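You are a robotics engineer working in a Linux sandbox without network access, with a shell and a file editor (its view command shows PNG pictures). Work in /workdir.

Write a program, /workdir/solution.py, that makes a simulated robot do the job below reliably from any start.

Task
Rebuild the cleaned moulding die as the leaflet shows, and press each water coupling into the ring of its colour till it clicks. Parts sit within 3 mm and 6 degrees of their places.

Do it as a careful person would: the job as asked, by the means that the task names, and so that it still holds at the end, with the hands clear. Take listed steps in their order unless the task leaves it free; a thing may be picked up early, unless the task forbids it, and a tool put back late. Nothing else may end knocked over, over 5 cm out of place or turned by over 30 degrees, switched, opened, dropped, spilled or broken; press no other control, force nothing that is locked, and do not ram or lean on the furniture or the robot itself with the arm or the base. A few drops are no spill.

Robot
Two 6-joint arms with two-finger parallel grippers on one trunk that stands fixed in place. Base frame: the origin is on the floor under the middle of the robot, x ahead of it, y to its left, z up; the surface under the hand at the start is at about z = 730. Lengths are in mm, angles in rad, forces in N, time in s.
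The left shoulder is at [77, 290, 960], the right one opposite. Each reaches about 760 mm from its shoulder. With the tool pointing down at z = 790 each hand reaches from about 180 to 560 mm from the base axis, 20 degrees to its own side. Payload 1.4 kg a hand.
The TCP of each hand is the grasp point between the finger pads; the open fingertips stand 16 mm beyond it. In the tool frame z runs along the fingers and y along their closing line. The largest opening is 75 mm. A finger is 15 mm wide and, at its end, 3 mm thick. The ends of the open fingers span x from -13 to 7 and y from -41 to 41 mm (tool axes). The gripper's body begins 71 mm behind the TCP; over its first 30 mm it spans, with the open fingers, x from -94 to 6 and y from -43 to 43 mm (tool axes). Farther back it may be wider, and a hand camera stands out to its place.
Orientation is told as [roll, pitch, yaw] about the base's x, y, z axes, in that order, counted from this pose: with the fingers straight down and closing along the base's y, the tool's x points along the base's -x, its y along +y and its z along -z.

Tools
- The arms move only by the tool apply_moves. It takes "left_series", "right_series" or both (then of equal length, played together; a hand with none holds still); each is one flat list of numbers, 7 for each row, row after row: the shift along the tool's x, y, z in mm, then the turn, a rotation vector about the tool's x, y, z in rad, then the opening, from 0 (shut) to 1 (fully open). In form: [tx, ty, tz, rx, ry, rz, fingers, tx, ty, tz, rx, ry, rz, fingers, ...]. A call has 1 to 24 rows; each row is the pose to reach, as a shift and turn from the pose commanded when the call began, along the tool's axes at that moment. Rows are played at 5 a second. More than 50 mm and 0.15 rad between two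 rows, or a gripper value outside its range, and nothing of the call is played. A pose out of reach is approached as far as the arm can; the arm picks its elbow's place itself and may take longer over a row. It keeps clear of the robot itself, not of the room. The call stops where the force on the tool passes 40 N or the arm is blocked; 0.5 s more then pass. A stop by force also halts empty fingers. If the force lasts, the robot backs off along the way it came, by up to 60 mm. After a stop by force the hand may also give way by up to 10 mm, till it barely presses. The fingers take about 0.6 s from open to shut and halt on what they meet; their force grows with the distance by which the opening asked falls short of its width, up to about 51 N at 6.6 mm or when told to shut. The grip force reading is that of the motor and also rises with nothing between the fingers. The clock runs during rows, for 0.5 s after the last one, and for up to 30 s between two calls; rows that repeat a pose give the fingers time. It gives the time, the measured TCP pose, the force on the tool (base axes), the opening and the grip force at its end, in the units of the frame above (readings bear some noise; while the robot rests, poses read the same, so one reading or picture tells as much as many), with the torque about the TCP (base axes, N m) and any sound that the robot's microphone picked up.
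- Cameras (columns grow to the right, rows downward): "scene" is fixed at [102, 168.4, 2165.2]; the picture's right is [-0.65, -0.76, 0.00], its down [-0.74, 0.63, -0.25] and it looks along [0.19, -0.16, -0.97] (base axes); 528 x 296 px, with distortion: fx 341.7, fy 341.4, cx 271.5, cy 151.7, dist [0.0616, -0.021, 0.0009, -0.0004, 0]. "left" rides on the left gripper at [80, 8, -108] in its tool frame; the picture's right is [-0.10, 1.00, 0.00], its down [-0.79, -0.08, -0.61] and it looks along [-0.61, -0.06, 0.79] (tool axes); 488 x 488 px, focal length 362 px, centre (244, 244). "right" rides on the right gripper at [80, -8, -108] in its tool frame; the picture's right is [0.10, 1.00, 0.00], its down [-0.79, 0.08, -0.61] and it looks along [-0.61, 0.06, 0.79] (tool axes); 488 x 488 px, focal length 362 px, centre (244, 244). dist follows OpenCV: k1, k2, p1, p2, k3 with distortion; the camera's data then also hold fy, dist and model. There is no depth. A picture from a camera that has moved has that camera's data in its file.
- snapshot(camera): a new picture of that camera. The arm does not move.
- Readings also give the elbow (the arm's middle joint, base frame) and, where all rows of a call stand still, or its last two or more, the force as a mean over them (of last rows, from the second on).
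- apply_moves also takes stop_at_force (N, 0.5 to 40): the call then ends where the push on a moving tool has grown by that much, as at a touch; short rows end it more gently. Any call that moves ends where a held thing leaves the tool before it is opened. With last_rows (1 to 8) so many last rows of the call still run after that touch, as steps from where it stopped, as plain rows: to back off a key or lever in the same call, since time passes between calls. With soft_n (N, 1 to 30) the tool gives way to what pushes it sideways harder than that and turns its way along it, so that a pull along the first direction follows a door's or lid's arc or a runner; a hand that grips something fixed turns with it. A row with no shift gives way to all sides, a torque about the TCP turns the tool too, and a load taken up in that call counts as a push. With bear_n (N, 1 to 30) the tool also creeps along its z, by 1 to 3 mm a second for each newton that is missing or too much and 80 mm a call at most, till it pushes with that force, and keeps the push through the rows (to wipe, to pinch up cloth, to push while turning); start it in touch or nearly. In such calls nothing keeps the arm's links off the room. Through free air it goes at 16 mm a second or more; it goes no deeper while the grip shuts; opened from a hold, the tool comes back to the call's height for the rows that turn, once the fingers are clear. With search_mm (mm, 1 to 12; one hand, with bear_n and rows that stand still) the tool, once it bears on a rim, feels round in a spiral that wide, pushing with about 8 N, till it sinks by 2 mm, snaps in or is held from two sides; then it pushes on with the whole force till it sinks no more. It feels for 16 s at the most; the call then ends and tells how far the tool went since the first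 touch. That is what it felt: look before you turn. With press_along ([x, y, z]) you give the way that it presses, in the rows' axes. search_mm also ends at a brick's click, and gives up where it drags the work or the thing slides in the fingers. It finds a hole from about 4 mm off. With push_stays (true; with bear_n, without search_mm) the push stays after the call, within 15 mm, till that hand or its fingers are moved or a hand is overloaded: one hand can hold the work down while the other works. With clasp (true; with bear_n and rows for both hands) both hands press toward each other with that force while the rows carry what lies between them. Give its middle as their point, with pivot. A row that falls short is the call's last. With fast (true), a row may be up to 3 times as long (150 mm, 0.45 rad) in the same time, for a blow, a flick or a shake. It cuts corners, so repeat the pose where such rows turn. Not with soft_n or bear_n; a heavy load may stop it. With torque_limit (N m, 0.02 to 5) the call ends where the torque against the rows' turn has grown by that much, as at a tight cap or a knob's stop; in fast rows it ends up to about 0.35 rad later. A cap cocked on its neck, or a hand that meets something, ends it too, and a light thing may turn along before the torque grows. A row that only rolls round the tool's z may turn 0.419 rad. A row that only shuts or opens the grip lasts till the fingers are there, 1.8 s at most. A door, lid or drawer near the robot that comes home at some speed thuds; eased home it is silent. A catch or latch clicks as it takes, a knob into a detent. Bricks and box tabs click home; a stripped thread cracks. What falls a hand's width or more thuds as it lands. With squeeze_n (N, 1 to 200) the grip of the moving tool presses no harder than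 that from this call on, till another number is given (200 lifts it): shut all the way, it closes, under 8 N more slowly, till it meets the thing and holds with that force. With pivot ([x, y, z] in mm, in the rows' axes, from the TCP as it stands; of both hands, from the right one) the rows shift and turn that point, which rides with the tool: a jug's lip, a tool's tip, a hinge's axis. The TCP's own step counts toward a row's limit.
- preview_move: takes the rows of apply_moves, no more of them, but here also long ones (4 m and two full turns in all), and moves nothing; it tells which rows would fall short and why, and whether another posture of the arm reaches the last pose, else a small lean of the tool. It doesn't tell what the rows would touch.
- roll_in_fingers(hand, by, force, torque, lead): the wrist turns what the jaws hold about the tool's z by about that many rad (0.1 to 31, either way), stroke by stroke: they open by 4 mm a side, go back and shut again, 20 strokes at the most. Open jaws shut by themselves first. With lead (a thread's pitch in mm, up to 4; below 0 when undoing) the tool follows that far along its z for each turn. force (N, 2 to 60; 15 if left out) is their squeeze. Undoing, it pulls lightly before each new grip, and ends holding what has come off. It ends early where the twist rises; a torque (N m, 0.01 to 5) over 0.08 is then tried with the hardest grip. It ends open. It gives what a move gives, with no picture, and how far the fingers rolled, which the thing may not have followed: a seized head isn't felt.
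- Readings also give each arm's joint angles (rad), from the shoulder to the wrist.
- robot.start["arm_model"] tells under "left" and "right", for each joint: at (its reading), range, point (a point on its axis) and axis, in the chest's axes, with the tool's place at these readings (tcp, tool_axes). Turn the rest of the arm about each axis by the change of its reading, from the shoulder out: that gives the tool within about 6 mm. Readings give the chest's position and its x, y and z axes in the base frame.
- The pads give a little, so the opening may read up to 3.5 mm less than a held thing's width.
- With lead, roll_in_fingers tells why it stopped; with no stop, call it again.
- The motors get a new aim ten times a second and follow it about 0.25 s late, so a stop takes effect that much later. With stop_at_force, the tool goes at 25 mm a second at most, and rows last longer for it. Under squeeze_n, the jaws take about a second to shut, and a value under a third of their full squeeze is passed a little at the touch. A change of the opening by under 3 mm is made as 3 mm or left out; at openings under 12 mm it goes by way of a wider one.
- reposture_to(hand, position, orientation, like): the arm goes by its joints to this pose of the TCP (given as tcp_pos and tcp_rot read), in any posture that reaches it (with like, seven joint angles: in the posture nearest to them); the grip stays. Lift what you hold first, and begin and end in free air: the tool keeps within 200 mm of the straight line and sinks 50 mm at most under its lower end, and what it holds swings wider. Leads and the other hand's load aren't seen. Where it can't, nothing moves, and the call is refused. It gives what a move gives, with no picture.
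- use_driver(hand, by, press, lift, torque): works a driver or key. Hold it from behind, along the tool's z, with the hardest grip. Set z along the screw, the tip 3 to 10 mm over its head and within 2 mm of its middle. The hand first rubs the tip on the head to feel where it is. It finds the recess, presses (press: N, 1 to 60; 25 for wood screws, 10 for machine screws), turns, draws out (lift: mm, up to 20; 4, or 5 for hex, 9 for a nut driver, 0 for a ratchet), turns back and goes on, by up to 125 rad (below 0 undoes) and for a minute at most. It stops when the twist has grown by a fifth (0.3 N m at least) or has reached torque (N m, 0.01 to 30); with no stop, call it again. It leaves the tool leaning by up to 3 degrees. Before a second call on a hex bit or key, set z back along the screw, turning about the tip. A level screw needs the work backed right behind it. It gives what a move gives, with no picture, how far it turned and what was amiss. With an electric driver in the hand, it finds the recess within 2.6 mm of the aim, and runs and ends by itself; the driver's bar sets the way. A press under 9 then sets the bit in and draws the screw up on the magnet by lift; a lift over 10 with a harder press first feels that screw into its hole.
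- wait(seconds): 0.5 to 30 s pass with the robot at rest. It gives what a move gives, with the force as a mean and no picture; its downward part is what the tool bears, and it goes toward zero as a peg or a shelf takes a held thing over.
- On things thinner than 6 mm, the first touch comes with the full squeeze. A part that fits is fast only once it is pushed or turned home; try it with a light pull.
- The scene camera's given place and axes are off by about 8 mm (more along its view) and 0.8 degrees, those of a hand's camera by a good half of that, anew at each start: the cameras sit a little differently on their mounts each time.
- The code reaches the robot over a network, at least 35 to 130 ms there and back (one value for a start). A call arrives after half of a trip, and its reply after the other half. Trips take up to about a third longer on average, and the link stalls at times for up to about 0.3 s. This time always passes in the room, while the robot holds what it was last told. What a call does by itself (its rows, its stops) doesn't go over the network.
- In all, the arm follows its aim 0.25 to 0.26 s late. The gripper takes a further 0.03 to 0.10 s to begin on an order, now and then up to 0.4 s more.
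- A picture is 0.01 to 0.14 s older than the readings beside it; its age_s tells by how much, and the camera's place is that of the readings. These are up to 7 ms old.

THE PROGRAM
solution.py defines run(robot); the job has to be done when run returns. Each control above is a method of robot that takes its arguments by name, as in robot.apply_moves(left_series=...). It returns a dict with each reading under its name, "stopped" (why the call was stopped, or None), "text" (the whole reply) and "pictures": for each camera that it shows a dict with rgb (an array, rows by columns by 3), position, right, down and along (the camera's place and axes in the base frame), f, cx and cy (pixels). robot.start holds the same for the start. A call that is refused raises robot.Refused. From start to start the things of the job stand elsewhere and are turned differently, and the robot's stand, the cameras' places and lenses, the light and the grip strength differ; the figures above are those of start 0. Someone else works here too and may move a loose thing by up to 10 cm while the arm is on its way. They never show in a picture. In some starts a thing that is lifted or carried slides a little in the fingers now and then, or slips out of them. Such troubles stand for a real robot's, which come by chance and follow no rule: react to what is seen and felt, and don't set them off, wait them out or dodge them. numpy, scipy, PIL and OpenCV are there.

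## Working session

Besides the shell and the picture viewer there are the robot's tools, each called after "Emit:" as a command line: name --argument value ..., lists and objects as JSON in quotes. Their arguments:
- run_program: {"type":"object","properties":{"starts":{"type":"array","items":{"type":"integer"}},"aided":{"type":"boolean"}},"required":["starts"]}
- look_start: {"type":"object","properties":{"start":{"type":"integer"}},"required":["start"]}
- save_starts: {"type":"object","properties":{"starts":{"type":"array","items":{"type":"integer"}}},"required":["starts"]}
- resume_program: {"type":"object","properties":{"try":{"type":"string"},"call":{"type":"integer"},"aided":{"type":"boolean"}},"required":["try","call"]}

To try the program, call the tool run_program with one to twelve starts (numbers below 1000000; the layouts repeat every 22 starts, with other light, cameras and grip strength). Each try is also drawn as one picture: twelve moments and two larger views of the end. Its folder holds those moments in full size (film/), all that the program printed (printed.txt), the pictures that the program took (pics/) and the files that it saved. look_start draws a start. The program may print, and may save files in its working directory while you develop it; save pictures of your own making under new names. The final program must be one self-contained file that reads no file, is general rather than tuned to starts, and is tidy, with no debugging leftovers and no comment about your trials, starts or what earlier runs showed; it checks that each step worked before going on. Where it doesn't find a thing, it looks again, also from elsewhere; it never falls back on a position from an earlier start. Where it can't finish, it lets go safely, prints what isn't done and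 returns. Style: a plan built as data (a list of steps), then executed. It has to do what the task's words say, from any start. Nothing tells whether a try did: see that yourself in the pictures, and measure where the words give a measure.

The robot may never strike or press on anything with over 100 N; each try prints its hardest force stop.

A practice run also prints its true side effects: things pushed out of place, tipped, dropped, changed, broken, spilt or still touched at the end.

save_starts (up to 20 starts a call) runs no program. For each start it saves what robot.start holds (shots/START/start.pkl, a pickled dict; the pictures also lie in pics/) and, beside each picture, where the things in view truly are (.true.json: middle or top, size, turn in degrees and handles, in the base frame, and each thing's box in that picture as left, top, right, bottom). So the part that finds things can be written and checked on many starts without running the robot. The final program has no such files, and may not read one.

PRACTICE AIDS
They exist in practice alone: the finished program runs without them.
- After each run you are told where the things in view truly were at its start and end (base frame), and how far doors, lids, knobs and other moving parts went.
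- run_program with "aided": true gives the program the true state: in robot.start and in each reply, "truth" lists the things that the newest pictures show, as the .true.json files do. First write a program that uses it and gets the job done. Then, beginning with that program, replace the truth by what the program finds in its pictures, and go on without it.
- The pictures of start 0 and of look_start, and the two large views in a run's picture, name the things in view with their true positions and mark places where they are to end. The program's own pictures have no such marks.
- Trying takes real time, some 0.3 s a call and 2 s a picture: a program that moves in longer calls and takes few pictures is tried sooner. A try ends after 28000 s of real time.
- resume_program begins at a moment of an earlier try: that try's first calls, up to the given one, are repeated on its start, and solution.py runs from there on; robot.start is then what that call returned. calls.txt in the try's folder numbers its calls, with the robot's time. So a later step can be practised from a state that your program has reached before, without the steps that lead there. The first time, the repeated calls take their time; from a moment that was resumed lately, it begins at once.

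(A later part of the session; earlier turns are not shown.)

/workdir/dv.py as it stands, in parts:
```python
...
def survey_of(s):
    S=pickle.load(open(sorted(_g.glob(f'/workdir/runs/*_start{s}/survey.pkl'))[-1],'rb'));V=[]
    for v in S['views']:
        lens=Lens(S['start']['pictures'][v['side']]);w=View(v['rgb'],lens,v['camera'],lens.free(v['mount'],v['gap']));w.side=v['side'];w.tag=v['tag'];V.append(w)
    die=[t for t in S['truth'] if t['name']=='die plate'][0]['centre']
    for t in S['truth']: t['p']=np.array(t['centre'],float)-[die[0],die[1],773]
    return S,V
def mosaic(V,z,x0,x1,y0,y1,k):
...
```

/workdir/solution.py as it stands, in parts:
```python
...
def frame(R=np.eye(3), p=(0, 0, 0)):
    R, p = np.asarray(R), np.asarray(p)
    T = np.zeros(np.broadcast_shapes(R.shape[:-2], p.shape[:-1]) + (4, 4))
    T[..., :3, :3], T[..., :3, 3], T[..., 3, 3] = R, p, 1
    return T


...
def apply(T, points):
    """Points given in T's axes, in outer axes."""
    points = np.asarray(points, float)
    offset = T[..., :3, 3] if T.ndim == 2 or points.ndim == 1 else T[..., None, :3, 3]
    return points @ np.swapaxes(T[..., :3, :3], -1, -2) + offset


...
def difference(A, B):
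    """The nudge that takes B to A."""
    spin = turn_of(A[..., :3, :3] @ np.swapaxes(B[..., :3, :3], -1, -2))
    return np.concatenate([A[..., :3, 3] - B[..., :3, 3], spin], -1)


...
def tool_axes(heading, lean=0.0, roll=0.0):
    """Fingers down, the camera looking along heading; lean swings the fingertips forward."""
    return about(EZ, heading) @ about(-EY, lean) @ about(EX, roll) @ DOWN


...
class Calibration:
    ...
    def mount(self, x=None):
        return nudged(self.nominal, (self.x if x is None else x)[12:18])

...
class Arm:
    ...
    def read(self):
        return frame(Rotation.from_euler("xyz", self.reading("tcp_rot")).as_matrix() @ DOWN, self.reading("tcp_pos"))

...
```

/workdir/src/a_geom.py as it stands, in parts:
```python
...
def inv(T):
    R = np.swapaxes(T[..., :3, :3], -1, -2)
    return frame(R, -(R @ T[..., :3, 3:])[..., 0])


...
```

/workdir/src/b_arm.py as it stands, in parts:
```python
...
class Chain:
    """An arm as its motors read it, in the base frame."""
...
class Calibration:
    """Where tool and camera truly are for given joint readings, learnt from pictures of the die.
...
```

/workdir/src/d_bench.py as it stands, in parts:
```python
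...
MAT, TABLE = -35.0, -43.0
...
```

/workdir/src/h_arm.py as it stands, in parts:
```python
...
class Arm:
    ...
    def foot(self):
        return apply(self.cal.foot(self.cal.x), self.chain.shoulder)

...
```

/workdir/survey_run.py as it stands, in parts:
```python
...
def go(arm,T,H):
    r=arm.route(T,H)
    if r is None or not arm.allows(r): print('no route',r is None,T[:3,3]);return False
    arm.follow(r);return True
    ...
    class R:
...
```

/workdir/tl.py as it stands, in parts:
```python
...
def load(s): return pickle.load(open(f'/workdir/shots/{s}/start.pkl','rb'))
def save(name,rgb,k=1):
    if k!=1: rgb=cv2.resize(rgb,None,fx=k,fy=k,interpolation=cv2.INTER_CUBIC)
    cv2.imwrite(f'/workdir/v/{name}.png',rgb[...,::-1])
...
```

```bash
cd /workdir; cat src/h_arm.py src/i_look.py survey_run.py dv.py tl.py
```

```text
# -------------------------------------------------------------- moving an arm

ROWS_PER_CALL = 24
TREMBLE = 0.018 * np.array([0.6, 1, -1, 1, 1, 1])      # rad, a little more than the joints stick


class Trouble(Exception):
    """A step did not go as planned."""


class Arm:
    """One arm, moved in world coordinates through its calibration."""

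    def __init__(self, robot, side, base):
        self.robot, self.side, self.sign = robot, side, 1 if side == "left" else -1
        self.reply, self.chain = robot.start, Chain(robot.start, side)
        picture = robot.start["pictures"][side]
        self.lens = Lens(picture)
        self.cal = Calibration(self.chain, inv(self.read) @ picture_frame(picture), base)
        self.command, self.bias, self.trend = self.q, np.zeros(6), np.zeros(6)
        self.opening = OPENING

    def reading(self, name):
        return np.array(self.reply[f"{self.side}_{name}"], float)

    @property
    def read(self):
        return frame(Rotation.from_euler("xyz", self.reading("tcp_rot")).as_matrix() @ DOWN, self.reading("tcp_pos"))

    @property
    def q(self):
        return self.chain.inverse(self.read)

    @property
    def gap(self):
        return float(self.reading("finger_gap"))

    @property
    def tool(self):
        return self.cal.tool(self.q, self.trend)

    @property
    def aim(self):
        """Where the tool was last told to be."""
        return self.cal.tool(self.command - self.bias)

    @property
    def foot(self):
        return apply(self.cal.foot(self.cal.x), self.chain.shoulder)

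    def radial(self, point):
        return np.arctan2(*(point - self.foot).T[1::-1])

    def rows(self, postures, opening):
        moves = inv(self.chain.forward(self.command)) @ self.chain.forward(postures)
        table = np.c_[moves[:, :3, 3], turn_of(moves[:, :3, :3]), np.full(len(moves), opening / OPENING)]
        return {f"{self.side}_series": table.ravel().tolist()}

    def allows(self, tools):
        """Whether the robot would go through these frames without meeting itself."""
        text = self.robot.preview_move(**self.rows(self.cal.joints(np.array(tools)), self.opening))["text"]
        return "fall short" not in text

    def play(self, postures, **options):
        """Commands joint postures, one a row; gives the replies' text."""
        postures, text = np.asarray(postures), ""
        for first in range(0, len(postures), ROWS_PER_CALL):
            part, before = postures[first:first + ROWS_PER_CALL], self.q
            self.reply = self.robot.apply_moves(**self.rows(part, self.opening), **options)
            self.command, text = part[-1], text + self.reply["text"]
            self.trend = np.clip(self.trend + (self.q - before) / 0.003, -1, 1)
            if self.reply["stopped"]:
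                self.command = self.q
                raise Trouble(f"the {self.side} arm {self.reply['stopped']}")
            if "out of reach" in self.reply["text"]:
                self.resync()
                raise Trouble(f"the {self.side} arm fell short")
        return text

    def resync(self):
        """Makes the commanded pose the measured one."""
        self.reply = self.robot.reposture_to(
            hand=self.side, position=self.reading("tcp_pos").tolist(), orientation=self.reading("tcp_rot").tolist(),
            like=self.reading("joint angles").tolist())
        self.command = self.q

    def way(self, start, end, pace):
        """Postures along a line in joint space, at most pace mm apart."""
        ends = self.chain.forward(np.linspace(start, end, 9))
        moves = difference(ends[1:], ends[:-1])
        count = 8 * max(norm(moves[:, :3]).max() / pace, norm(moves[:, 3:]).max() / min(0.13, pace / 120))
        return np.linspace(start, end, int(max(count, np.abs(end - start).max() / 0.13)) + 2)[1:]

    def follow(self, tools, pace=40.0, rest=2, **options):
        """Moves through frames, resting for some rows at each."""
        postures = [self.command]
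        for q in self.cal.joints(np.array(tools)) + self.bias:
            postures += [*self.way(postures[-1], q, pace)] + [q] * rest
        return self.play(postures[1:], **options)

    def slide(self, tool, pace=6.0, rest=1, **options):
        """Moves along a straight line."""
        start = self.aim
        move = difference(tool, start)
        count = int(max(norm(move[:3]) / pace, norm(move[3:]) / 0.05)) + 1
        shares = np.minimum(np.arange(1, count + rest + 1) / count, 1)[:, None]
        return self.play(self.cal.joints(nudged(start, shares * move)) + self.bias, **options)

    def tremble(self, tool):
        """Comes to rest at a frame with a dying shake, which frees the joints from their friction."""
        q = self.cal.joints(tool)
        swings = np.repeat(np.linspace(1, 0, 10) * (-1.0) ** np.arange(10), 2)
        self.play(q + self.bias + swings[:, None] * TREMBLE)
        self.trend = np.zeros(6)

    def grip(self, opening, rows=5, **options):
        self.opening = float(np.clip(opening, 0, OPENING))
        return self.play([self.command] * rows, **options)

    def look(self):
        picture = self.robot.snapshot(camera=self.side)["pictures"][self.side]
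        mount = self.cal.mount()
        return View(picture["rgb"], self.lens, self.tool @ mount, self.lens.free(mount, self.gap))

    def can_reach(self, tools, least=0.05):
        """Whether the joints have room at these frames and the hand is clear of the robot's trunk."""
        points = apply(inv(self.cal.base) @ tools, [[0, 0, 0], [95, 0, -115], [-100, 0, -50], [-44, 0, -240]])
        clear = (points[..., 0] > [170, 85, 85, 130]) & (norm(points[..., :2] - self.chain.shoulder[:2]) > 100)
        return (self.cal.margin(tools) > least) & clear.all(-1)

    def route(self, tool, heights, load=np.zeros((0, 3))):
        """Frames to pass on the way to a frame: up, across and down, no higher than needed."""
        start, points = self.aim, np.vstack([hand_points(max(self.opening, self.gap), self.cal.mount()), load])
        middle = frame(tool_axes(self.radial(tool[:3, 3]), 0.15), self.foot + 330 * unit(tool[:3, 3] * [1, 1, 0] - self.foot * [1, 1, 0]))
        for level in (-20, 5, 30, 55, 80, 105, 130, 160):
            up, over = (shifted(T, max(level - T[2, 3], 0) * EZ) for T in (start, tool))
            middle[2, 3] = max(level, 100)
            for across in ([up, over], [up, middle, over]):
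                corners = self.cal.joints(np.array(across))
                passed = self.cal.tool(np.vstack([np.linspace(a, b, 40) for a, b in zip(corners, corners[1:])]))
                if self.can_reach(passed[1:], 0.0).all() and heights.headroom(apply(passed, points)).min() > 12:
                    frames = [start, *across, tool]
                    return [b for a, b in zip(frames, frames[1:]) if np.abs(a - b).max() > 1e-6]
        return None


# ---------------------------------------------------------- where to look from

def viewpoints(arm, targets, distances, heights, leans=(-0.25, 0.0, 0.25, 0.5), rolls=(0.0,), room=25):
    """Tool frames in reach and clear of things that put one of the targets before the fingertips."""
    targets = np.atleast_2d(targets)
    index, distance, yaw, lean, roll = combinations(np.arange(len(targets)), distances, np.linspace(-1.5, 1.5, 9), leans, rolls)
    axes, mount = tool_axes(arm.radial(targets[index]) + yaw, lean, roll), arm.cal.mount()
    spot = mount[:3, 3] + distance[:, None] * (mount[:3, :3] @ unit([0, -0.28, 1]))
    tools = frame(axes, targets[index] - (axes @ spot[..., None])[..., 0])
    tools = tools[arm.can_reach(tools, 0.1)]
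    return tools[heights.headroom(apply(tools, hand_points(OPENING, mount)[::3])) > room]


def sight(arm, tools, points, heights):
    """For each frame and point: how sharply the camera would see it, and from which direction."""
    cameras = tools @ arm.cal.mount()
    local = apply(inv(cameras), points)
    rays = cameras[:, None, :3, 3] - points
    sharp = sample(arm.lens.free(arm.cal.mount(), OPENING), arm.lens.project(local * [1.08, 1.08, 1])) * (local[..., 2] > 60)
    rays, distance = unit(rays), norm(rays)
    for along in (6, 14, 24, 36, 50, 70, 95):
        passing = points + along * rays
        sharp = sharp * (passing[..., 2] > heights.at(passing))
    return sharp * np.clip(rays[..., 2] * 2.5 - 0.5, 0, 1) * 250 / np.maximum(distance, 200), rays


def tour(arm, tools, points, heights, count, earlier=()):
    """Yields frames, one after the other, that add most to seeing the points from many sides."""
    sharp, rays = sight(arm, tools, points, heights)
    worth = sharp.copy()

    def discount(seen, directions):
        alike = np.exp(((rays * directions).sum(-1) - 1) / 0.09)
        worth[:] *= 1 - np.minimum(seen, 1) * (0.35 + 0.6 * alike)

    for view in earlier:
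        discount(view.sees(points) * 250 / norm(view.eye - points), unit(view.eye - points))
    for _ in range(min(count, len(tools))):
        travel = np.abs(arm.cal.joints(tools) - arm.command).max(1)
        best = np.argmax(worth.sum(1) * (1 - 0.06 * travel))
        yield tools[best]
        discount(sharp[best], rays[best])
        worth[best] = 0
import pickle,time
np.set_printoptions(precision=2,suppress=True,linewidth=170)
def unknown_heights():
    x=Heights.CORNER[0]+np.arange(Heights.SIZE[0])[:,None];y=Heights.CORNER[1]+np.arange(Heights.SIZE[1])
    return Heights(np.maximum(50,np.minimum(TABLE+(x-115)*1.96,230)*(np.abs(y)<330)).astype(np.float32))
def go(arm,T,H):
    r=arm.route(T,H)
    if r is None or not arm.allows(r): print('no route',r is None,T[:3,3]);return False
    arm.follow(r);return True
def run(robot):
    t0=time.time();base=frame(p=[-428,-20,-773]);arms=[Arm(robot,s,base) for s in ('left','right')];views=[];truth={}
    snap=robot.snapshot
    def spy(**k):
        r=snap(**k)
        for t in r.get('truth') or []: truth[t['name']+str([round(x/4) for x in t['centre']])]=t
        return r
    class R:
        def __getattr__(s,n): return spy if n=='snapshot' else getattr(robot,n)
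    H=unknown_heights();floor=Heights(np.full(Heights.SIZE,TABLE,np.float32)).plus([BOARD,DIE])
    for a in arms:
        a.robot=R();a.cal.base=base;mine=[]
        def keep(v,tag):
            v.tag=tag;v.q=a.q;v.trend=a.trend;v.side=a.side;v.gap=a.gap;mine.append(v);views.append(v)
        for i,(d,yaw,lean,roll) in enumerate([(400,.3,.3,0),(300,1.1,.1,.25),(280,.5,.55,0),(290,-.8,.1,-.3),(270,-.5,.5,.3),(280,.2,-.15,0),(280,1.,.3,-.35)]):
            t=np.array([0,15*a.sign,0.]);C=viewpoints(a,t,[d-40,d,d+40],H,np.arange(-.2,.7,.1),[roll*a.sign],40 if i==0 else 25)
            want=tool_axes(a.radial(t)+yaw*a.sign,lean,roll*a.sign)
            cost=norm(turn_of(C[:,:3,:3]@want.T))+np.abs(norm((C@a.cal.mount())[:,:3,3]-t)-d)/200
            if not any(go(a,T,H) for T in C[np.argsort(cost)[:4]]): continue
            v=a.look();c0=v.camera;cov=find_die(v);keep(v,'die')
            if cov is None: print('nodie',a.side,i);continue
            if not any(b.cal.samples for b in arms):
                d=v.camera@inv(c0);g=v.ground([244,150],0);y=turn_of(d[:3,:3])[2];base=frame(turn(EZ*y),g*[1,1,0])@frame(p=-apply(inv(d),g)*[1,1,0])@base;a.cal.base=base
            a.cal.learn(a.q,a.trend,v.camera,cov)
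        m=a.cal.mount();f=View(np.mean([v.rgb for v in mine],0),a.lens,m,np.ones(a.lens.size,np.float32));n,sh,cov=align_camera(f,finger_outline(),(8,5,3,2,2),(3,.01))
        a.cal.learn_mount(f.camera,cov);print(a.side,a.cal.x[:6],'fingers',n,round(sh,2),difference(f.camera,m)[:3],difference(f.camera,a.cal.mount())[:3])
        base=a.cal.foot(a.cal.x) 
        x,y=combinations(np.arange(-220,215,30),np.arange(-30,520,30)*a.sign);P=np.c_[x,y,0*x];P[:,2]=floor.at(P)+10;P=P[(np.abs(x)>80)|(np.abs(y)>130)]
        C=viewpoints(a,P[::7],[270,340],H)
        for T in tour(a,C,P,floor,12):
            if go(a,T,H): keep(a.look(),'survey')
        go(a,frame(tool_axes(0.5*a.sign,.1),apply(base,[280,470*a.sign,930])),H)
    A={a.side:a for a in arms}
    pickle.dump(dict(views=[dict(rgb=v.rgb,camera=A[v.side].cal.tool(v.q,v.trend)@A[v.side].cal.mount(),mount=A[v.side].cal.mount(),side=v.side,tag=v.tag,gap=v.gap,fit=v.camera) for v in views],truth=list(truth.values()),cal={a.side:(a.cal.base,a.cal.x,a.cal.nominal) for a in arms},start=dict(robot.start)),open('survey.pkl','wb'))
    print('t',round(time.time()-t0),len(truth))
import glob as _g
for _f in sorted(_g.glob('/workdir/src/[a-w]_*.py')): exec(compile(open(_f).read(),_f,'exec'))
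import pickle,tl,time,sys
from tl import save
np.set_printoptions(precision=3,suppress=True,linewidth=170)
def proj(T,P,f=361.6): d=apply(inv(T),P);return 244+f*d[...,:2]/d[...,2:]
def tile(ims,n):
    ims=list(ims);ims+=[ims[0]*0]*(-len(ims)%n);return np.vstack([np.hstack(ims[i:i+n]) for i in range(0,len(ims),n)])
def survey_of(s):
    S=pickle.load(open(sorted(_g.glob(f'/workdir/runs/*_start{s}/survey.pkl'))[-1],'rb'));V=[]
    for v in S['views']:
        lens=Lens(S['start']['pictures'][v['side']]);w=View(v['rgb'],lens,v['camera'],lens.free(v['mount'],v['gap']));w.side=v['side'];w.tag=v['tag'];V.append(w)
    die=[t for t in S['truth'] if t['name']=='die plate'][0]['centre']
    for t in S['truth']: t['p']=np.array(t['centre'],float)-[die[0],die[1],773]
    return S,V
def mosaic(V,z,x0,x1,y0,y1,k):
    xs=np.arange(x1,x0,-1/k);O=[];N=[]
    for i in range(0,len(xs),60):
        X,Y=np.meshgrid(xs[i:i+60],np.arange(y1,y0,-1/k),indexing='ij');P=np.stack([X,Y,0*X+z],-1).astype(np.float32);A=[];n=0
        for v in V:
            px=v.project(P).astype(np.float32);im=cv2.remap(v.rgb,px,None,cv2.INTER_LINEAR);ok=(cv2.remap(v.free,px,None,cv2.INTER_LINEAR)>.99)&(unit(v.eye-P)[...,2]>.55);im[~ok]=255;A.append(im);n=n+ok
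        A=np.sort(np.array(A),0);O.append(np.take_along_axis(A,(np.maximum(n-1,0)//2)[None,...,None],0)[0]*(n>0)[...,None].astype(np.uint8));N.append(n)
    return np.vstack(O),np.vstack(N)
import pickle, cv2, numpy as np, json
def load(s): return pickle.load(open(f'/workdir/shots/{s}/start.pkl','rb'))
def save(name,rgb,k=1):
    if k!=1: rgb=cv2.resize(rgb,None,fx=k,fy=k,interpolation=cv2.INTER_CUBIC)
    cv2.imwrite(f'/workdir/v/{name}.png',rgb[...,::-1])
def project(p,P):
    P=np.asarray(P,float); d=P-p['position']
    x=d@p['right'];y=d@p['down'];z=d@p['along']
    x=x/z;y=y/z
    if 'dist' in p:
        k1,k2,p1,p2,k3=p['dist'];r2=x*x+y*y;f=1+k1*r2+k2*r2**2+k3*r2**3
        x,y=x*f+2*p1*x*y+p2*(r2+2*x*x),y*f+p1*(r2+2*y*y)+2*p2*x*y
    return np.stack([p['cx']+p['f']*x,p['cy']+p.get('fy',p['f'])*y],-1)
def ortho(p,z,x0,x1,y0,y1,k):
    X,Y=np.meshgrid(np.arange(x1,x0,-1/k),np.arange(y1,y0,-1/k),indexing='ij')
    uv=project(p,np.stack([X,Y,np.full_like(X,z)],-1)).astype(np.float32)
    return cv2.remap(p['rgb'],uv[...,0],uv[...,1],cv2.INTER_CUBIC)
```

```bash
cd /workdir; for s in 1 2 3 4 5 6 7 8 9 10; do echo "== $s"; grep -v "^$" runs/010_start$s/printed.txt | cut -c1-170 | head -12; done; python3 - <<'E'
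import pickle,glob
for s in range(0,20):
    try:
        p=pickle.load(open(f'shots/{s}/start.pkl','rb'));print(s,p['left_tcp_pos'],p['right_tcp_pos'])
    except Exception as e: print(s,e)
E
```

```text
== 1
left [ 0.    0.    0.   -0.04  0.02  0.01] fingers 156 0.92 [-0.83  1.43 -0.89] [-0.39  0.66 -0.2 ]
right [-0.    0.   -0.    0.01 -0.03 -0.03] fingers 159 0.94 [-0.23 -0.82  0.63] [-0.1  -0.29  0.08]
t 128 20
== 2
left [ 0.    0.   -0.01 -0.06 -0.03  0.04] fingers 155 0.91 [-0.65  0.11 -1.11] [-0.23  0.63 -0.03]
no route True [-189.61   72.9   159.71]
no route False [ 65.8  263.83 159.71]
right [-0.    0.01  0.01 -0.05  0.   -0.08] fingers 159 0.94 [ 0.02 -0.64  0.93] [-0.03 -0.14  0.09]
no route False [ -98.14 -491.35  158.74]
t 124 17
== 3
left [-0.    0.01 -0.   -0.   -0.03 -0.03] fingers 158 0.93 [-0.12  0.92  0.85] [-0.19  0.36 -0.08]
right [-0.    0.    0.01 -0.1  -0.01 -0.  ] fingers 156 0.92 [-0.84 -1.16 -1.58] [-0.24 -0.75 -0.1 ]
t 116 20
== 4
left [ 0.   -0.    0.01  0.06 -0.04  0.03] fingers 156 0.92 [-0.28  0.07 -0.27] [-0.08  0.28 -0.  ]
right [-0.    0.01 -0.    0.03  0.02  0.03] fingers 158 0.93 [-0.8  -0.8   0.15] [-0.23 -0.25 -0.05]
t 133 23
== 5
no route False [-96.78 -19.06 140.27]
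no route False [-110.29  -18.44  130.07]
no route False [-56.92 -13.11 118.87]
left [-0.    0.   -0.    0.03 -0.04 -0.03] fingers 157 0.92 [-0.56  0.32  0.03] [-0.37  0.66 -0.1 ]
right [-0.    0.01 -0.01 -0.01 -0.05  0.07] fingers 158 0.93 [-0.24 -0.32  1.13] [-0.06 -0.06  0.14]
t 125 16
== 6
left [-0.01 -0.   -0.   -0.01 -0.   -0.08] fingers 156 0.92 [-0.37  0.61 -0.43] [-0.24  0.72 -0.09]
no route True [-156.48  502.92  163.75]
right [ 0.    0.    0.    0.01 -0.01  0.09] fingers 160 0.94 [-0.59 -0.82  0.31] [-0.14 -0.15  0.07]
t 127 19
== 7
left [ 0.   -0.01  0.01 -0.04  0.01  0.03] fingers 158 0.93 [0.39 0.04 0.38] [0.06 0.06 0.02]
right [ 0.    0.    0.   -0.01  0.01 -0.04] fingers 152 0.89 [-0.42 -0.52 -0.54] [-0.15 -0.05 -0.11]
t 122 20
== 8
no route False [-122.58  -16.    119.46]
no route False [-79.09 -10.99 106.26]
left [-0.    0.01 -0.   -0.02  0.03 -0.04] fingers 155 0.91 [-0.14  0.04  1.29] [-0.09  0.16  0.04]
right [ 0.    0.01  0.    0.05 -0.01 -0.01] fingers 153 0.9 [-0.42 -1.06  0.38] [-0.21 -0.45 -0.02]
t 133 18
== 9
left [ 0.   -0.01  0.   -0.   -0.01  0.01] fingers 156 0.92 [-0.08 -0.04  0.86] [-0.05  0.14  0.1 ]
right [-0.    0.   -0.   -0.02 -0.03 -0.  ] fingers 152 0.89 [-0.37  0.43  0.47] [-0.05  0.13  0.07]
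t 121 18
== 10
no route False [-91.95 -54.52 131.07]
no route False [-103.99  -58.05  119.65]
no route False [-54.26 -35.32 113.65]
no route False [-64.83 -38.42 106.47]
left [ 0.    0.02 -0.   -0.07  0.04  0.01] fingers 152 0.89 [-1.24  1.55 -0.71] [-0.5   0.54 -0.22]
no route False [-162.65  -66.2   167.06]
right [ 0.    0.01  0.01 -0.01 -0.03  0.05] fingers 159 0.94 [-0.49 -1.09  0.9 ] [-0.2  -0.27  0.  ]
t 121 21
0 [307.9, 124.8, 966.6] [246.6, -479.4, 965.7]
1 [334.4, 262.4, 965.5] [289.6, -421.1, 965.1]
2 [333.1, 206.2, 966.2] [291.6, -417.1, 961.6]
3 [312.5, 119.4, 966.2] [261.0, -466.6, 964.6]
4 [351.3, 272.2, 966.0] [286.5, -423.9, 963.4]
5 [247.3, 112.9, 1025.5] [349.8, -180.5, 966.0]
6 [289.3, 168.6, 1009.4] [273.2, -445.6, 964.8]
7 [343.7, 195.4, 966.0] [283.3, -433.7, 991.8]
8 [272.1, 447.3, 962.9] [334.0, -210.4, 966.3]
9 [306.4, 250.9, 965.9] [289.1, -422.3, 989.1]
10 [367.1, 205.5, 966.5] [319.6, -92.3, 966.0]
11 [304.4, 251.5, 965.8] [301.1, -398.2, 963.6]
12 [251.4, 471.4, 1015.4] [270.5, -451.9, 963.6]
13 [331.9, 281.8, 966.1] [302.3, -400.2, 964.1]
14 [306.8, 250.3, 965.9] [288.9, -419.3, 962.9]
15 [299.3, 148.7, 965.8] [263.9, -462.9, 964.6]
16 [316.5, 288.7, 965.4] [307.7, -376.1, 963.7]
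17 [298.0, 150.1, 966.4] [257.9, -465.3, 997.6]
18 [360.9, 209.4, 966.3] [275.6, -448.6, 964.0]
19 [344.2, 288.3, 966.0] [295.6, -412.4, 987.5]
```

```bash
cd /workdir; python3 - <<'E'
s=open('survey_run.py').read()
s=s.replace("    for a in arms:\n        a.robot=R()","    go(arms[1],frame(tool_axes(-0.5,.1),apply(base,[280,-470,930])),H)\n    for a in arms:\n        a.robot=R()")
s=s.replace("print(a.side,a.cal.x[:6],'fingers',n,round(sh,2),difference(f.camera,m)[:3],difference(f.camera,a.cal.mount())[:3])","print(a.side,n)")
open('survey_run.py','w').write(s)
E
cat src/[a-w]_*.py survey_run.py > solution.py
```

```text
(no output)
```

Emit:
run_program --starts '[11,12,13,14,15,16,17,18,19]' --aided true

```text
start 11: the program ran to its end; ended at 134 s after 117 calls; force stops 0; side effects: none; picture: runs/011_start11/film.png
truly, at the start (base frame, mm): copper insert middle [328.0, 280.0, 753.0], turned -90.0 degrees; short core pin middle [510.0, 246.0, 754.0], turned 122.0 degrees; tall core pin middle [496.0, 497.0, 753.0], turned 81.0 degrees; steel insert middle [350.0, 488.0, 753.0], turned 67.0 degrees; short core pin middle [421.0, 463.0, 754.0], turned -48.0 degrees; tall core pin middle [485.0, 459.0, 761.0], turned 44.0 degrees; brass insert middle [529.0, 383.0, 753.0], turned 60.0 degrees; short core pin middle [511.0, 310.0, 754.0], turned -41.0 degrees; tall core pin middle [540.0, 331.0, 761.0], turned 35.0 degrees; thick guide pillar middle [488.0, -240.0, 775.0], turned -90.0 degrees; guide pillar middle [539.0, -67.0, 774.0], turned 176.0 degrees; guide pillar middle [567.0, -109.0, 766.0], turned 121.0 degrees; guide pillar middle [554.0, -303.0, 774.0], turned 128.0 degrees; lock block middle [443.0, -208.0, 753.0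], turned 105.0 degrees; lock block middle [431.0, -329.0, 753.0], turned 114.0 degrees; sprue bush middle [323.0, -145.0, 754.0], turned -90.0 degrees
truly, at the end (base frame, mm): copper insert middle [328.0, 280.0, 753.0], turned -90.0 degrees; short core pin middle [510.0, 246.0, 754.0], turned 122.0 degrees; tall core pin middle [496.0, 497.0, 753.0], turned 81.0 degrees; steel insert middle [350.0, 488.0, 753.0], turned 67.0 degrees; short core pin middle [421.0, 463.0, 754.0], turned -48.0 degrees; tall core pin middle [485.0, 459.0, 761.0], turned 44.0 degrees; brass insert middle [529.0, 383.0, 753.0], turned 60.0 degrees; short core pin middle [511.0, 310.0, 754.0], turned -41.0 degrees; tall core pin middle [540.0, 331.0, 761.0], turned 35.0 degrees; thick guide pillar middle [488.0, -240.0, 775.0], turned -90.0 degrees; guide pillar middle [539.0, -67.0, 774.0], turned 176.0 degrees; guide pillar middle [567.0, -109.0, 766.0], turned 121.0 degrees; guide pillar middle [554.0, -303.0, 774.0], turned 128.0 degrees; lock block middle [443.0, -208.0, 753.0], turned 105.0 degrees; lock block middle [431.0, -329.0, 753.0], turned 114.0 degrees; sprue bush middle [323.0, -145.0, 754.0], turned -90.0 degrees
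left 158
no route False [-222.26   15.7   165.22]
no route False [ 94.62 336.39 108.78]
right 153
no route False [-115.39 -123.6   112.64]
t 106 19

start 12: the program ran to its end; ended at 134 s after 120 calls; force stops 0; side effects: none; picture: runs/011_start12/film.png
truly, at the start (base frame, mm): copper insert middle [586.0, 174.0, 753.0], turned 48.0 degrees; short core pin middle [601.0, 316.0, 754.0], turned -155.0 degrees; tall core pin middle [593.0, 353.0, 761.0], turned 177.0 degrees; steel insert middle [378.0, 340.0, 753.0], turned -90.0 degrees; tall core pin middle [614.0, 80.0, 753.0], turned -80.0 degrees; brass insert middle [505.0, 384.0, 753.0], turned -177.0 degrees; short core pin middle [323.0, 363.0, 754.0], turned -77.0 degrees; tall core pin middle [367.0, 399.0, 753.0], turned -147.0 degrees; thick guide pillar middle [646.0, -117.0, 766.0], turned 153.0 degrees; guide pillar middle [619.0, -228.0, 766.0], turned -88.0 degrees; guide pillar middle [594.0, -148.0, 774.0], turned 7.0 degrees; guide pillar middle [484.0, -420.0, 774.0], turned -17.0 degrees; lock block middle [373.0, -320.0, 753.0], turned -90.0 degrees; lock block middle [533.0, -445.0, 753.0], turned -159.0 degrees; sprue bush middle [373.0, -245.0, 754.0], turned -90.0 degrees; blue water coupling middle [545.0, -204.0, 746.0], turned 102.0 degrees
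truly, at the end (base frame, mm): copper insert middle [586.0, 174.0, 753.0], turned 48.0 degrees; steel insert middle [378.0, 340.0, 753.0], turned -90.0 degrees; brass insert middle [505.0, 384.0, 753.0], turned -177.0 degrees; thick guide pillar middle [646.0, -117.0, 766.0], turned 153.0 degrees; guide pillar middle [619.0, -228.0, 766.0], turned -88.0 degrees; guide pillar middle [594.0, -148.0, 774.0], turned 7.0 degrees; guide pillar middle [484.0, -420.0, 774.0], turned -17.0 degrees; lock block middle [373.0, -320.0, 753.0], turned -90.0 degrees; lock block middle [533.0, -445.0, 753.0], turned -159.0 degrees; sprue bush middle [373.0, -245.0, 754.0], turned -90.0 degrees; blue water coupling middle [545.0, -204.0, 746.0], turned 102.0 degrees; red water coupling middle [605.0, -265.0, 746.0], turned 54.0 degrees; red water coupling middle [605.0, -390.0, 746.0], turned 6.0 degrees; blue water coupling middle [487.0, -323.0, 746.0], turned -21.0 degrees; lens case middle [441.0, -597.0, 745.0], turned -90.0 degrees
left 157
right 152
t 107 23

start 13: the program ran to its end; ended at 145 s after 122 calls; force stops 0; side effects: none; picture: runs/011_start13/film.png
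truly, at the start (base frame, mm): copper insert middle [532.0, 314.0, 753.0], turned -99.0 degrees; short core pin middle [545.0, 220.0, 754.0], turned -163.0 degrees; steel insert middle [328.0, 440.0, 753.0], turned -90.0 degrees; short core pin middle [554.0, 482.0, 754.0], turned 100.0 degrees; tall core pin middle [399.0, 460.0, 761.0], turned -149.0 degrees; brass insert middle [451.0, 495.0, 752.0], turned 52.0 degrees; thick guide pillar middle [450.0, -242.0, 774.0], turned 127.0 degrees; guide pillar middle [583.0, -216.0, 766.0], turned -119.0 degrees; guide pillar middle [584.0, -71.0, 766.0], turned -139.0 degrees; guide pillar middle [484.0, -324.0, 774.0], turned -165.0 degrees; lock block middle [323.0, -220.0, 753.0], turned -90.0 degrees; lock block middle [323.0, -280.0, 753.0], turned -90.0 degrees; sprue bush middle [564.0, -18.0, 745.0], turned -47.0 degrees; blue water coupling middle [518.0, -83.0, 746.0], turned -8.0 degrees; red water coupling middle [546.0, -147.0, 747.0], turned -163.0 degrees; red water coupling middle [424.0, -341.0, 747.0], turned 121.0 degrees
truly, at the end (base frame, mm): copper insert middle [532.0, 314.0, 753.0], turned -99.0 degrees; steel insert middle [328.0, 440.0, 753.0], turned -90.0 degrees; short core pin middle [554.0, 482.0, 754.0], turned 100.0 degrees; tall core pin middle [399.0, 460.0, 761.0], turned -149.0 degrees; brass insert middle [451.0, 495.0, 752.0], turned 52.0 degrees; short core pin middle [516.0, 396.0, 754.0], turned -152.0 degrees; thick guide pillar middle [450.0, -242.0, 774.0], turned 127.0 degrees; guide pillar middle [583.0, -216.0, 766.0], turned -119.0 degrees; guide pillar middle [584.0, -71.0, 766.0], turned -139.0 degrees; guide pillar middle [484.0, -324.0, 774.0], turned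 -165.0 degrees; lock block middle [323.0, -220.0, 753.0], turned -90.0 degrees; lock block middle [323.0, -280.0, 753.0], turned -90.0 degrees; sprue bush middle [564.0, -18.0, 745.0], turned -47.0 degrees; blue water coupling middle [518.0, -83.0, 746.0], turned -8.0 degrees; red water coupling middle [546.0, -147.0, 747.0], turned -163.0 degrees; red water coupling middle [424.0, -341.0, 747.0], turned 121.0 degrees
left 159
right 147
t 108 23

start 14: the program ran to its end; ended at 133 s after 121 calls; force stops 0; side effects: none; picture: runs/011_start14/film.png
truly, at the start (base frame, mm): copper insert middle [328.0, 280.0, 753.0], turned -90.0 degrees; tall core pin middle [555.0, 293.0, 761.0], turned -164.0 degrees; steel insert middle [537.0, 369.0, 753.0], turned -110.0 degrees; tall core pin middle [496.0, 469.0, 761.0], turned -32.0 degrees; brass insert middle [431.0, 482.0, 753.0], turned 149.0 degrees; short core pin middle [486.0, 259.0, 754.0], turned -147.0 degrees; tall core pin middle [538.0, 213.0, 761.0], turned -177.0 degrees; thick guide pillar middle [615.0, -162.0, 766.0], turned -127.0 degrees; guide pillar middle [621.0, 17.0, 740.0], turned 90.0 degrees; guide pillar middle [552.0, 72.0, 774.0], turned 73.0 degrees; guide pillar middle [482.0, -339.0, 774.0], turned -96.0 degrees; lock block middle [589.0, -184.0, 746.0], turned 81.0 degrees; lock block middle [365.0, -360.0, 745.0], turned 90.0 degrees; sprue bush middle [445.0, -213.0, 753.0], turned 84.0 degrees; blue water coupling middle [437.0, -105.0, 747.0], turned 63.0 degrees; red water coupling middle [548.0, -81.0, 746.0], turned -61.0 degrees
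truly, at the end (base frame, mm): copper insert middle [328.0, 280.0, 753.0], turned -90.0 degrees; steel insert middle [537.0, 369.0, 753.0], turned -110.0 degrees; brass insert middle [431.0, 482.0, 753.0], turned 149.0 degrees; thick guide pillar middle [615.0, -162.0, 766.0], turned -127.0 degrees; guide pillar middle [621.0, 17.0, 740.0], turned 90.0 degrees; guide pillar middle [552.0, 72.0, 774.0], turned 73.0 degrees; guide pillar middle [482.0, -339.0, 774.0], turned -96.0 degrees; lock block middle [589.0, -184.0, 746.0], turned 81.0 degrees; lock block middle [365.0, -360.0, 745.0], turned 90.0 degrees; sprue bush middle [445.0, -213.0, 753.0], turned 84.0 degrees; blue water coupling middle [437.0, -105.0, 747.0], turned 63.0 degrees; red water coupling middle [548.0, -81.0, 746.0], turned -61.0 degrees; red water coupling middle [528.0, -324.0, 747.0], turned 39.0 degrees; blue water coupling middle [626.0, -62.0, 739.0], turned -24.0 degrees; lens case middle [391.0, -497.0, 745.0], turned -90.0 degrees
left 156
right 155
t 107 24

start 15: the program ran to its end; ended at 130 s after 120 calls; force stops 0; side effects: none; picture: runs/011_start15/film.png
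truly, at the start (base frame, mm): copper insert middle [378.0, 180.0, 753.0], turned -90.0 degrees; tall core pin middle [549.0, 355.0, 761.0], turned -116.0 degrees; steel insert middle [482.0, 397.0, 752.0], turned -49.0 degrees; tall core pin middle [572.0, 308.0, 744.0], turned -93.0 degrees; brass insert middle [513.0, 137.0, 753.0], turned 99.0 degrees; short core pin middle [560.0, 227.0, 754.0], turned 33.0 degrees; tall core pin middle [573.0, 194.0, 761.0], turned 36.0 degrees; thick guide pillar middle [538.0, -340.0, 775.0], turned -90.0 degrees; guide pillar middle [553.0, -193.0, 774.0], turned -116.0 degrees; guide pillar middle [593.0, -244.0, 774.0], turned 110.0 degrees; guide pillar middle [547.0, -440.0, 774.0], turned 148.0 degrees; lock block middle [493.0, -191.0, 753.0], turned 110.0 degrees; lock block middle [492.0, -433.0, 753.0], turned -10.0 degrees; sprue bush middle [603.0, -352.0, 753.0], turned -36.0 degrees; blue water coupling middle [504.0, -285.0, 746.0], turned 36.0 degrees; red water coupling middle [605.0, -309.0, 747.0], turned -7.0 degrees
truly, at the end (base frame, mm): copper insert middle [378.0, 180.0, 753.0], turned -90.0 degrees; tall core pin middle [549.0, 355.0, 761.0], turned -116.0 degrees; steel insert middle [482.0, 397.0, 752.0], turned -49.0 degrees; short core pin middle [328.0, 398.0, 746.0], turned 106.0 degrees; tall core pin middle [572.0, 308.0, 744.0], turned -93.0 degrees; brass insert middle [513.0, 137.0, 753.0], turned 99.0 degrees; short core pin middle [560.0, 227.0, 754.0], turned 33.0 degrees; tall core pin middle [573.0, 194.0, 761.0], turned 36.0 degrees; thick guide pillar middle [538.0, -340.0, 775.0], turned -90.0 degrees; guide pillar middle [553.0, -193.0, 774.0], turned -116.0 degrees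; guide pillar middle [593.0, -244.0, 774.0], turned 110.0 degrees; guide pillar middle [547.0, -440.0, 774.0], turned 148.0 degrees; lock block middle [493.0, -191.0, 753.0], turned 110.0 degrees; lock block middle [492.0, -433.0, 753.0], turned -10.0 degrees; sprue bush middle [603.0, -352.0, 753.0], turned -36.0 degrees; blue water coupling middle [504.0, -285.0, 746.0], turned 36.0 degrees
left 160
right 158
t 104 20

start 16: the program ran to its end; ended at 141 s after 122 calls; force stops 0; side effects: none; picture: runs/011_start16/film.png
truly, at the start (base frame, mm): copper insert middle [328.0, 330.0, 753.0], turned -90.0 degrees; short core pin middle [515.0, 309.0, 754.0], turned -24.0 degrees; tall core pin middle [517.0, 344.0, 761.0], turned 58.0 degrees; steel insert middle [381.0, 529.0, 753.0], turned -117.0 degrees; short core pin middle [514.0, 484.0, 754.0], turned -69.0 degrees; tall core pin middle [546.0, 209.0, 761.0], turned 12.0 degrees; brass insert middle [328.0, 410.0, 753.0], turned -90.0 degrees; tall core pin middle [276.0, 510.0, 761.0], turned 148.0 degrees; thick guide pillar middle [582.0, -52.0, 766.0], turned -79.0 degrees; guide pillar middle [529.0, -110.0, 774.0], turned -43.0 degrees; guide pillar middle [454.0, -163.0, 774.0], turned 174.0 degrees; guide pillar middle [526.0, -216.0, 774.0], turned 171.0 degrees; lock block middle [323.0, -170.0, 753.0], turned -90.0 degrees; lock block middle [323.0, -230.0, 753.0], turned -90.0 degrees; sprue bush middle [501.0, -47.0, 753.0], turned 131.0 degrees; blue water coupling middle [622.0, -171.0, 739.0], turned -4.0 degrees
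truly, at the end (base frame, mm): copper insert middle [328.0, 330.0, 753.0], turned -90.0 degrees; short core pin middle [515.0, 309.0, 754.0], turned -24.0 degrees; steel insert middle [381.0, 529.0, 753.0], turned -117.0 degrees; tall core pin middle [546.0, 209.0, 761.0], turned 12.0 degrees; brass insert middle [328.0, 410.0, 753.0], turned -90.0 degrees; thick guide pillar middle [582.0, -52.0, 766.0], turned -79.0 degrees; guide pillar middle [529.0, -110.0, 774.0], turned -43.0 degrees; guide pillar middle [454.0, -163.0, 774.0], turned 174.0 degrees; guide pillar middle [526.0, -216.0, 774.0], turned 171.0 degrees; lock block middle [323.0, -170.0, 753.0], turned -90.0 degrees; lock block middle [323.0, -230.0, 753.0], turned -90.0 degrees; sprue bush middle [501.0, -47.0, 753.0], turned 131.0 degrees; blue water coupling middle [622.0, -171.0, 739.0], turned -4.0 degrees; red water coupling middle [421.0, -59.0, 746.0], turned 36.0 degrees; red water coupling middle [498.0, -284.0, 746.0], turned 28.0 degrees; blue water coupling middle [539.0, 43.0, 746.0], turned -59.0 degrees
left 153
right 153
t 112 22

start 17: the program ran to its end; ended at 136 s after 121 calls; force stops 0; side effects: none; picture: runs/011_start17/film.png
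truly, at the start (base frame, mm): copper insert middle [328.0, 130.0, 753.0], turned -90.0 degrees; short core pin middle [553.0, 164.0, 754.0], turned -90.0 degrees; tall core pin middle [515.0, 174.0, 761.0], turned 56.0 degrees; short core pin middle [524.0, 238.0, 754.0], turned -109.0 degrees; tall core pin middle [542.0, 86.0, 761.0], turned 149.0 degrees; brass insert middle [328.0, 210.0, 753.0], turned -90.0 degrees; short core pin middle [578.0, 32.0, 736.0], turned -91.0 degrees; tall core pin middle [287.0, 334.0, 761.0], turned 62.0 degrees; thick guide pillar middle [594.0, -284.0, 766.0], turned 156.0 degrees; guide pillar middle [542.0, -93.0, 774.0], turned -128.0 degrees; guide pillar middle [597.0, -148.0, 766.0], turned -60.0 degrees; guide pillar middle [622.0, -438.0, 740.0], turned 106.0 degrees; lock block middle [323.0, -370.0, 753.0], turned -90.0 degrees; lock block middle [457.0, -452.0, 753.0], turned 164.0 degrees; sprue bush middle [486.0, -388.0, 756.0], turned 87.0 degrees; blue water coupling middle [449.0, -238.0, 747.0], turned 25.0 degrees
truly, at the end (base frame, mm): copper insert middle [328.0, 130.0, 753.0], turned -90.0 degrees; short core pin middle [553.0, 164.0, 754.0], turned -90.0 degrees; tall core pin middle [515.0, 174.0, 761.0], turned 56.0 degrees; steel insert middle [512.0, 314.0, 753.0], turned -31.0 degrees; short core pin middle [524.0, 238.0, 754.0], turned -109.0 degrees; tall core pin middle [542.0, 86.0, 761.0], turned 149.0 degrees; brass insert middle [328.0, 210.0, 753.0], turned -90.0 degrees; short core pin middle [578.0, 32.0, 736.0], turned -91.0 degrees; tall core pin middle [287.0, 334.0, 761.0], turned 62.0 degrees; thick guide pillar middle [594.0, -284.0, 766.0], turned 156.0 degrees; guide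 pillar middle [542.0, -93.0, 774.0], turned -128.0 degrees; guide pillar middle [597.0, -148.0, 766.0], turned -60.0 degrees; guide pillar middle [622.0, -438.0, 740.0], turned 106.0 degrees; lock block middle [323.0, -370.0, 753.0], turned -90.0 degrees; lock block middle [457.0, -452.0, 753.0], turned 164.0 degrees; sprue bush middle [486.0, -388.0, 756.0], turned 87.0 degrees
left 154
right 160
no route False [ 109.57 -259.61  120.52]
t 109 18

start 18: the program ran to its end; ended at 144 s after 122 calls; force stops 0; side effects: none; picture: runs/011_start18/film.png
truly, at the start (base frame, mm): copper insert middle [570.0, 122.0, 751.0], turned -139.0 degrees; tall core pin middle [443.0, 134.0, 761.0], turned 175.0 degrees; steel insert middle [291.0, 372.0, 753.0], turned -78.0 degrees; short core pin middle [498.0, 384.0, 754.0], turned -108.0 degrees; tall core pin middle [476.0, 130.0, 761.0], turned -149.0 degrees; brass insert middle [328.0, 260.0, 753.0], turned -90.0 degrees; short core pin middle [465.0, 182.0, 755.0], turned -19.0 degrees; tall core pin middle [381.0, 362.0, 761.0], turned -74.0 degrees; thick guide pillar middle [521.0, -353.0, 774.0], turned -170.0 degrees; guide pillar middle [520.0, -207.0, 774.0], turned 123.0 degrees; guide pillar middle [428.0, -203.0, 774.0], turned 18.0 degrees; guide pillar middle [551.0, -459.0, 766.0], turned 100.0 degrees; lock block middle [323.0, -320.0, 753.0], turned -90.0 degrees; lock block middle [450.0, -446.0, 753.0], turned 3.0 degrees; sprue bush middle [539.0, -87.0, 753.0], turned -118.0 degrees; blue water coupling middle [570.0, -144.0, 740.0], turned 2.0 degrees
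truly, at the end (base frame, mm): copper insert middle [570.0, 122.0, 751.0], turned -139.0 degrees; short core pin middle [527.0, 348.0, 754.0], turned -108.0 degrees; tall core pin middle [443.0, 134.0, 761.0], turned 175.0 degrees; steel insert middle [291.0, 372.0, 753.0], turned -78.0 degrees; short core pin middle [498.0, 384.0, 754.0], turned -108.0 degrees; tall core pin middle [476.0, 130.0, 761.0], turned -149.0 degrees; brass insert middle [328.0, 260.0, 753.0], turned -90.0 degrees; short core pin middle [465.0, 182.0, 755.0], turned -19.0 degrees; tall core pin middle [381.0, 362.0, 761.0], turned -74.0 degrees; thick guide pillar middle [521.0, -353.0, 774.0], turned -170.0 degrees; guide pillar middle [520.0, -207.0, 774.0], turned 123.0 degrees; guide pillar middle [428.0, -203.0, 774.0], turned 18.0 degrees; guide pillar middle [551.0, -459.0, 766.0], turned 100.0 degrees; lock block middle [323.0, -320.0, 753.0], turned -90.0 degrees; lock block middle [450.0, -446.0, 753.0], turned 3.0 degrees; sprue bush middle [539.0, -87.0, 753.0], turned -118.0 degrees
left 159
right 156
t 116 19

start 19: the program ran to its end; ended at 140 s after 120 calls; force stops 0; side effects: none; picture: runs/011_start19/film.png
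truly, at the start (base frame, mm): copper insert middle [528.0, 370.0, 753.0], turned 5.0 degrees; short core pin middle [553.0, 209.0, 754.0], turned 133.0 degrees; steel insert middle [240.0, 526.0, 753.0], turned -46.0 degrees; short core pin middle [472.0, 306.0, 754.0], turned -88.0 degrees; tall core pin middle [557.0, 316.0, 761.0], turned 168.0 degrees; brass insert middle [328.0, 410.0, 753.0], turned -90.0 degrees; short core pin middle [420.0, 289.0, 754.0], turned 148.0 degrees; tall core pin middle [548.0, 249.0, 761.0], turned 174.0 degrees; thick guide pillar middle [609.0, -64.0, 766.0], turned -25.0 degrees; guide pillar middle [605.0, -9.0, 766.0], turned 108.0 degrees; guide pillar middle [491.0, -55.0, 774.0], turned -10.0 degrees; guide pillar middle [554.0, -215.0, 774.0], turned 120.0 degrees; lock block middle [568.0, -146.0, 750.0], turned -81.0 degrees; lock block middle [450.0, -298.0, 753.0], turned 127.0 degrees; sprue bush middle [436.0, -64.0, 753.0], turned 171.0 degrees; blue water coupling middle [408.0, -140.0, 758.0], turned -90.0 degrees
truly, at the end (base frame, mm): copper insert middle [528.0, 370.0, 753.0], turned 5.0 degrees; short core pin middle [553.0, 209.0, 754.0], turned 133.0 degrees; tall core pin middle [449.0, 534.0, 761.0], turned -131.0 degrees; steel insert middle [240.0, 526.0, 753.0], turned -46.0 degrees; short core pin middle [472.0, 306.0, 754.0], turned -88.0 degrees; tall core pin middle [557.0, 316.0, 761.0], turned 168.0 degrees; brass insert middle [328.0, 410.0, 753.0], turned -90.0 degrees; short core pin middle [420.0, 289.0, 754.0], turned 148.0 degrees; tall core pin middle [548.0, 249.0, 761.0], turned 174.0 degrees; thick guide pillar middle [609.0, -64.0, 766.0], turned -25.0 degrees; guide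 pillar middle [605.0, -9.0, 766.0], turned 108.0 degrees; guide pillar middle [491.0, -55.0, 774.0], turned -10.0 degrees; guide pillar middle [554.0, -215.0, 774.0], turned 120.0 degrees; lock block middle [568.0, -146.0, 750.0], turned -81.0 degrees; lock block middle [450.0, -298.0, 753.0], turned 127.0 degrees; sprue bush middle [436.0, -64.0, 753.0], turned 171.0 degrees
left 161
no route False [ 94.39 338.04 105.83]
right 159
t 110 17
```

```bash
cd /workdir; cat > t1.py <<'E'
exec(open('dv.py').read())
ims=[]
for s in (1,2,3,4):
    S,V=survey_of(s);O,N=mosaic(V,MAT,-260,260,-640,560,1.2);ims.append(O)
save('m',np.vstack(ims[:2]));save('m2',np.vstack(ims[2:]))
E
(ulimit -v 2500000; timeout 500 python3 t1.py)
```

```text
Traceback (most recent call last):
  File "/workdir/t1.py", line 4, in <module>
    S,V=survey_of(s);O,N=mosaic(V,MAT,-260,260,-640,560,1.2);ims.append(O)
        ~~~~~~~~~^^^
  File "<string>", line 13, in survey_of
IndexError: list index out of range
```

View /workdir/v/m.png

```text
The path /workdir/v/m.png does not exist. Please provide a valid path.
```

```bash
cd /workdir; python3 - <<'E'
import json,glob
for s in range(20):
    T={}
    for f in glob.glob(f'shots/{s}/pics/*.true.json'):
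        d=json.load(open(f))
        for t in (d if isinstance(d,list) else d.get('things',[])): T[t['name']+str(t.get('centre'))]=t
    print(s,len(T),[(t['name'],t['centre']) for t in T.values() if 'die' in t['name'] or 'leaf' in t['name']])
print(list(T.values())[:2], sorted(set(t['name'] for t in T.values())))
E
```

```text
0 16 []
1 16 []
2 16 []
3 16 []
4 16 []
5 16 []
6 16 []
7 16 []
8 16 []
9 16 []
10 16 []
11 16 []
12 16 []
13 16 []
14 16 []
15 16 []
16 16 []
17 16 []
18 16 []
19 16 []
[{'name': 'copper insert', 'centre': [528.0, 370.0, 753.0], 'size': [44.0, 44.0, 30.0], 'yaw': 5.0, 'tilt': 0, 'foot_top_z': [738.0, 768.0], 'box': [309, 223, 348, 272]}, {'name': 'short core pin', 'centre': [553.0, 209.0, 754.0], 'size': [12.0, 12.0, 33.0], 'yaw': 133.0, 'tilt': 0, 'foot_top_z': [738.0, 771.0], 'box': [190, 262, 201, 285]}] ['blue water coupling', 'brass insert', 'copper insert', 'guide pillar', 'lock block', 'short core pin', 'sprue bush', 'steel insert', 'tall core pin', 'thick guide pillar']
```

```bash
cd /workdir; python3 - <<'E'
s=open('dv.py').read()
s=s.replace("""    die=[t for t in S['truth'] if t['name']=='die plate'][0]['centre']
""","""    S['cals']={}
    for side,(b,x,n) in S['cal'].items():
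        c=Calibration(Chain(S['start'],side),n,b);c.x=x;S['cals'][side]=c
    d=np.mean([inv(c.foot(c.x))[:2,3] for c in S['cals'].values()],0);die=np.round((d-[28,20])/50)*50+[28,20];S['die']=die;S['d']=d
""")
open('dv.py','w').write(s)
E
cat > t1.py <<'E'
exec(open('dv.py').read())
for s in range(20):
    S,V=survey_of(s);print(s,S['die'],S['d']-S['die'],[t['centre'] for t in S['truth'] if t['name']=='die plate'],len(V),sorted(set(t['name'] for t in S['truth'] if not any(k in t['name'] for k in ('insert','pin','pillar','lock b','sprue','coupling')))))
ims=[]
for s in (1,2,3,4):
    S,V=survey_of(s);O,N=mosaic(V,MAT,-260,260,-640,560,1.2);ims.append(O)
save('m',np.vstack(ims[:2]));save('m2',np.vstack(ims[2:]))
E
(ulimit -v 2500000; timeout 500 python3 t1.py)
```

```text
0 [428. -30.] [2.002 0.738] [[428.0, -30.0, 755.0]] 38 ['die plate', 'lens case', 'mould kit board']
1 [428. -30.] [-2.369 -0.244] [] 38 []
2 [378.  20.] [-5.15   0.153] [] 36 []
3 [428. -80.] [-1.96   0.241] [] 38 []
4 [478.  70.] [0.037 0.929] [[478.0, 70.0, 755.0]] 38 ['die plate', 'lens case', 'mould kit board']
5 [378. -30.] [-6.619 -0.091] [] 38 []
6 [378.  20.] [-2.666 -1.457] [] 37 []
7 [478.  20.] [-1.135 -0.084] [] 38 []
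8 [428. -80.] [-1.981 -0.378] [] 38 []
9 [428.  20.] [-4.489  0.94 ] [] 38 []
10 [478.  70.] [-0.317  0.196] [[478.0, 70.0, 755.0]] 36 ['die plate']
11 [428.  70.] [-0.31   0.062] [] 35 []
12 [478. -30.] [-0.629 -0.043] [[478.0, -30.0, 755.0]] 38 ['die plate', 'lens case', 'mould kit board']
13 [428.  70.] [-1.906 -0.435] [[428.0, 70.0, 755.0]] 38 ['die plate', 'lens case', 'mould kit board']
14 [428.  70.] [-1.662 -0.065] [[428.0, 70.0, 755.0]] 38 ['die plate', 'lens case', 'lens cloth', 'mould kit board']
15 [478. -30.] [ 0.105 -0.802] [] 38 []
16 [428. 120.] [-1.82   0.112] [[428.0, 120.0, 755.0]] 38 ['die plate', 'lens case']
17 [428. -80.] [-2.053 -0.394] [] 37 []
18 [428. -30.] [-2.633 -0.361] [] 38 []
19 [428. 120.] [-2.539  0.95 ] [] 37 []
```

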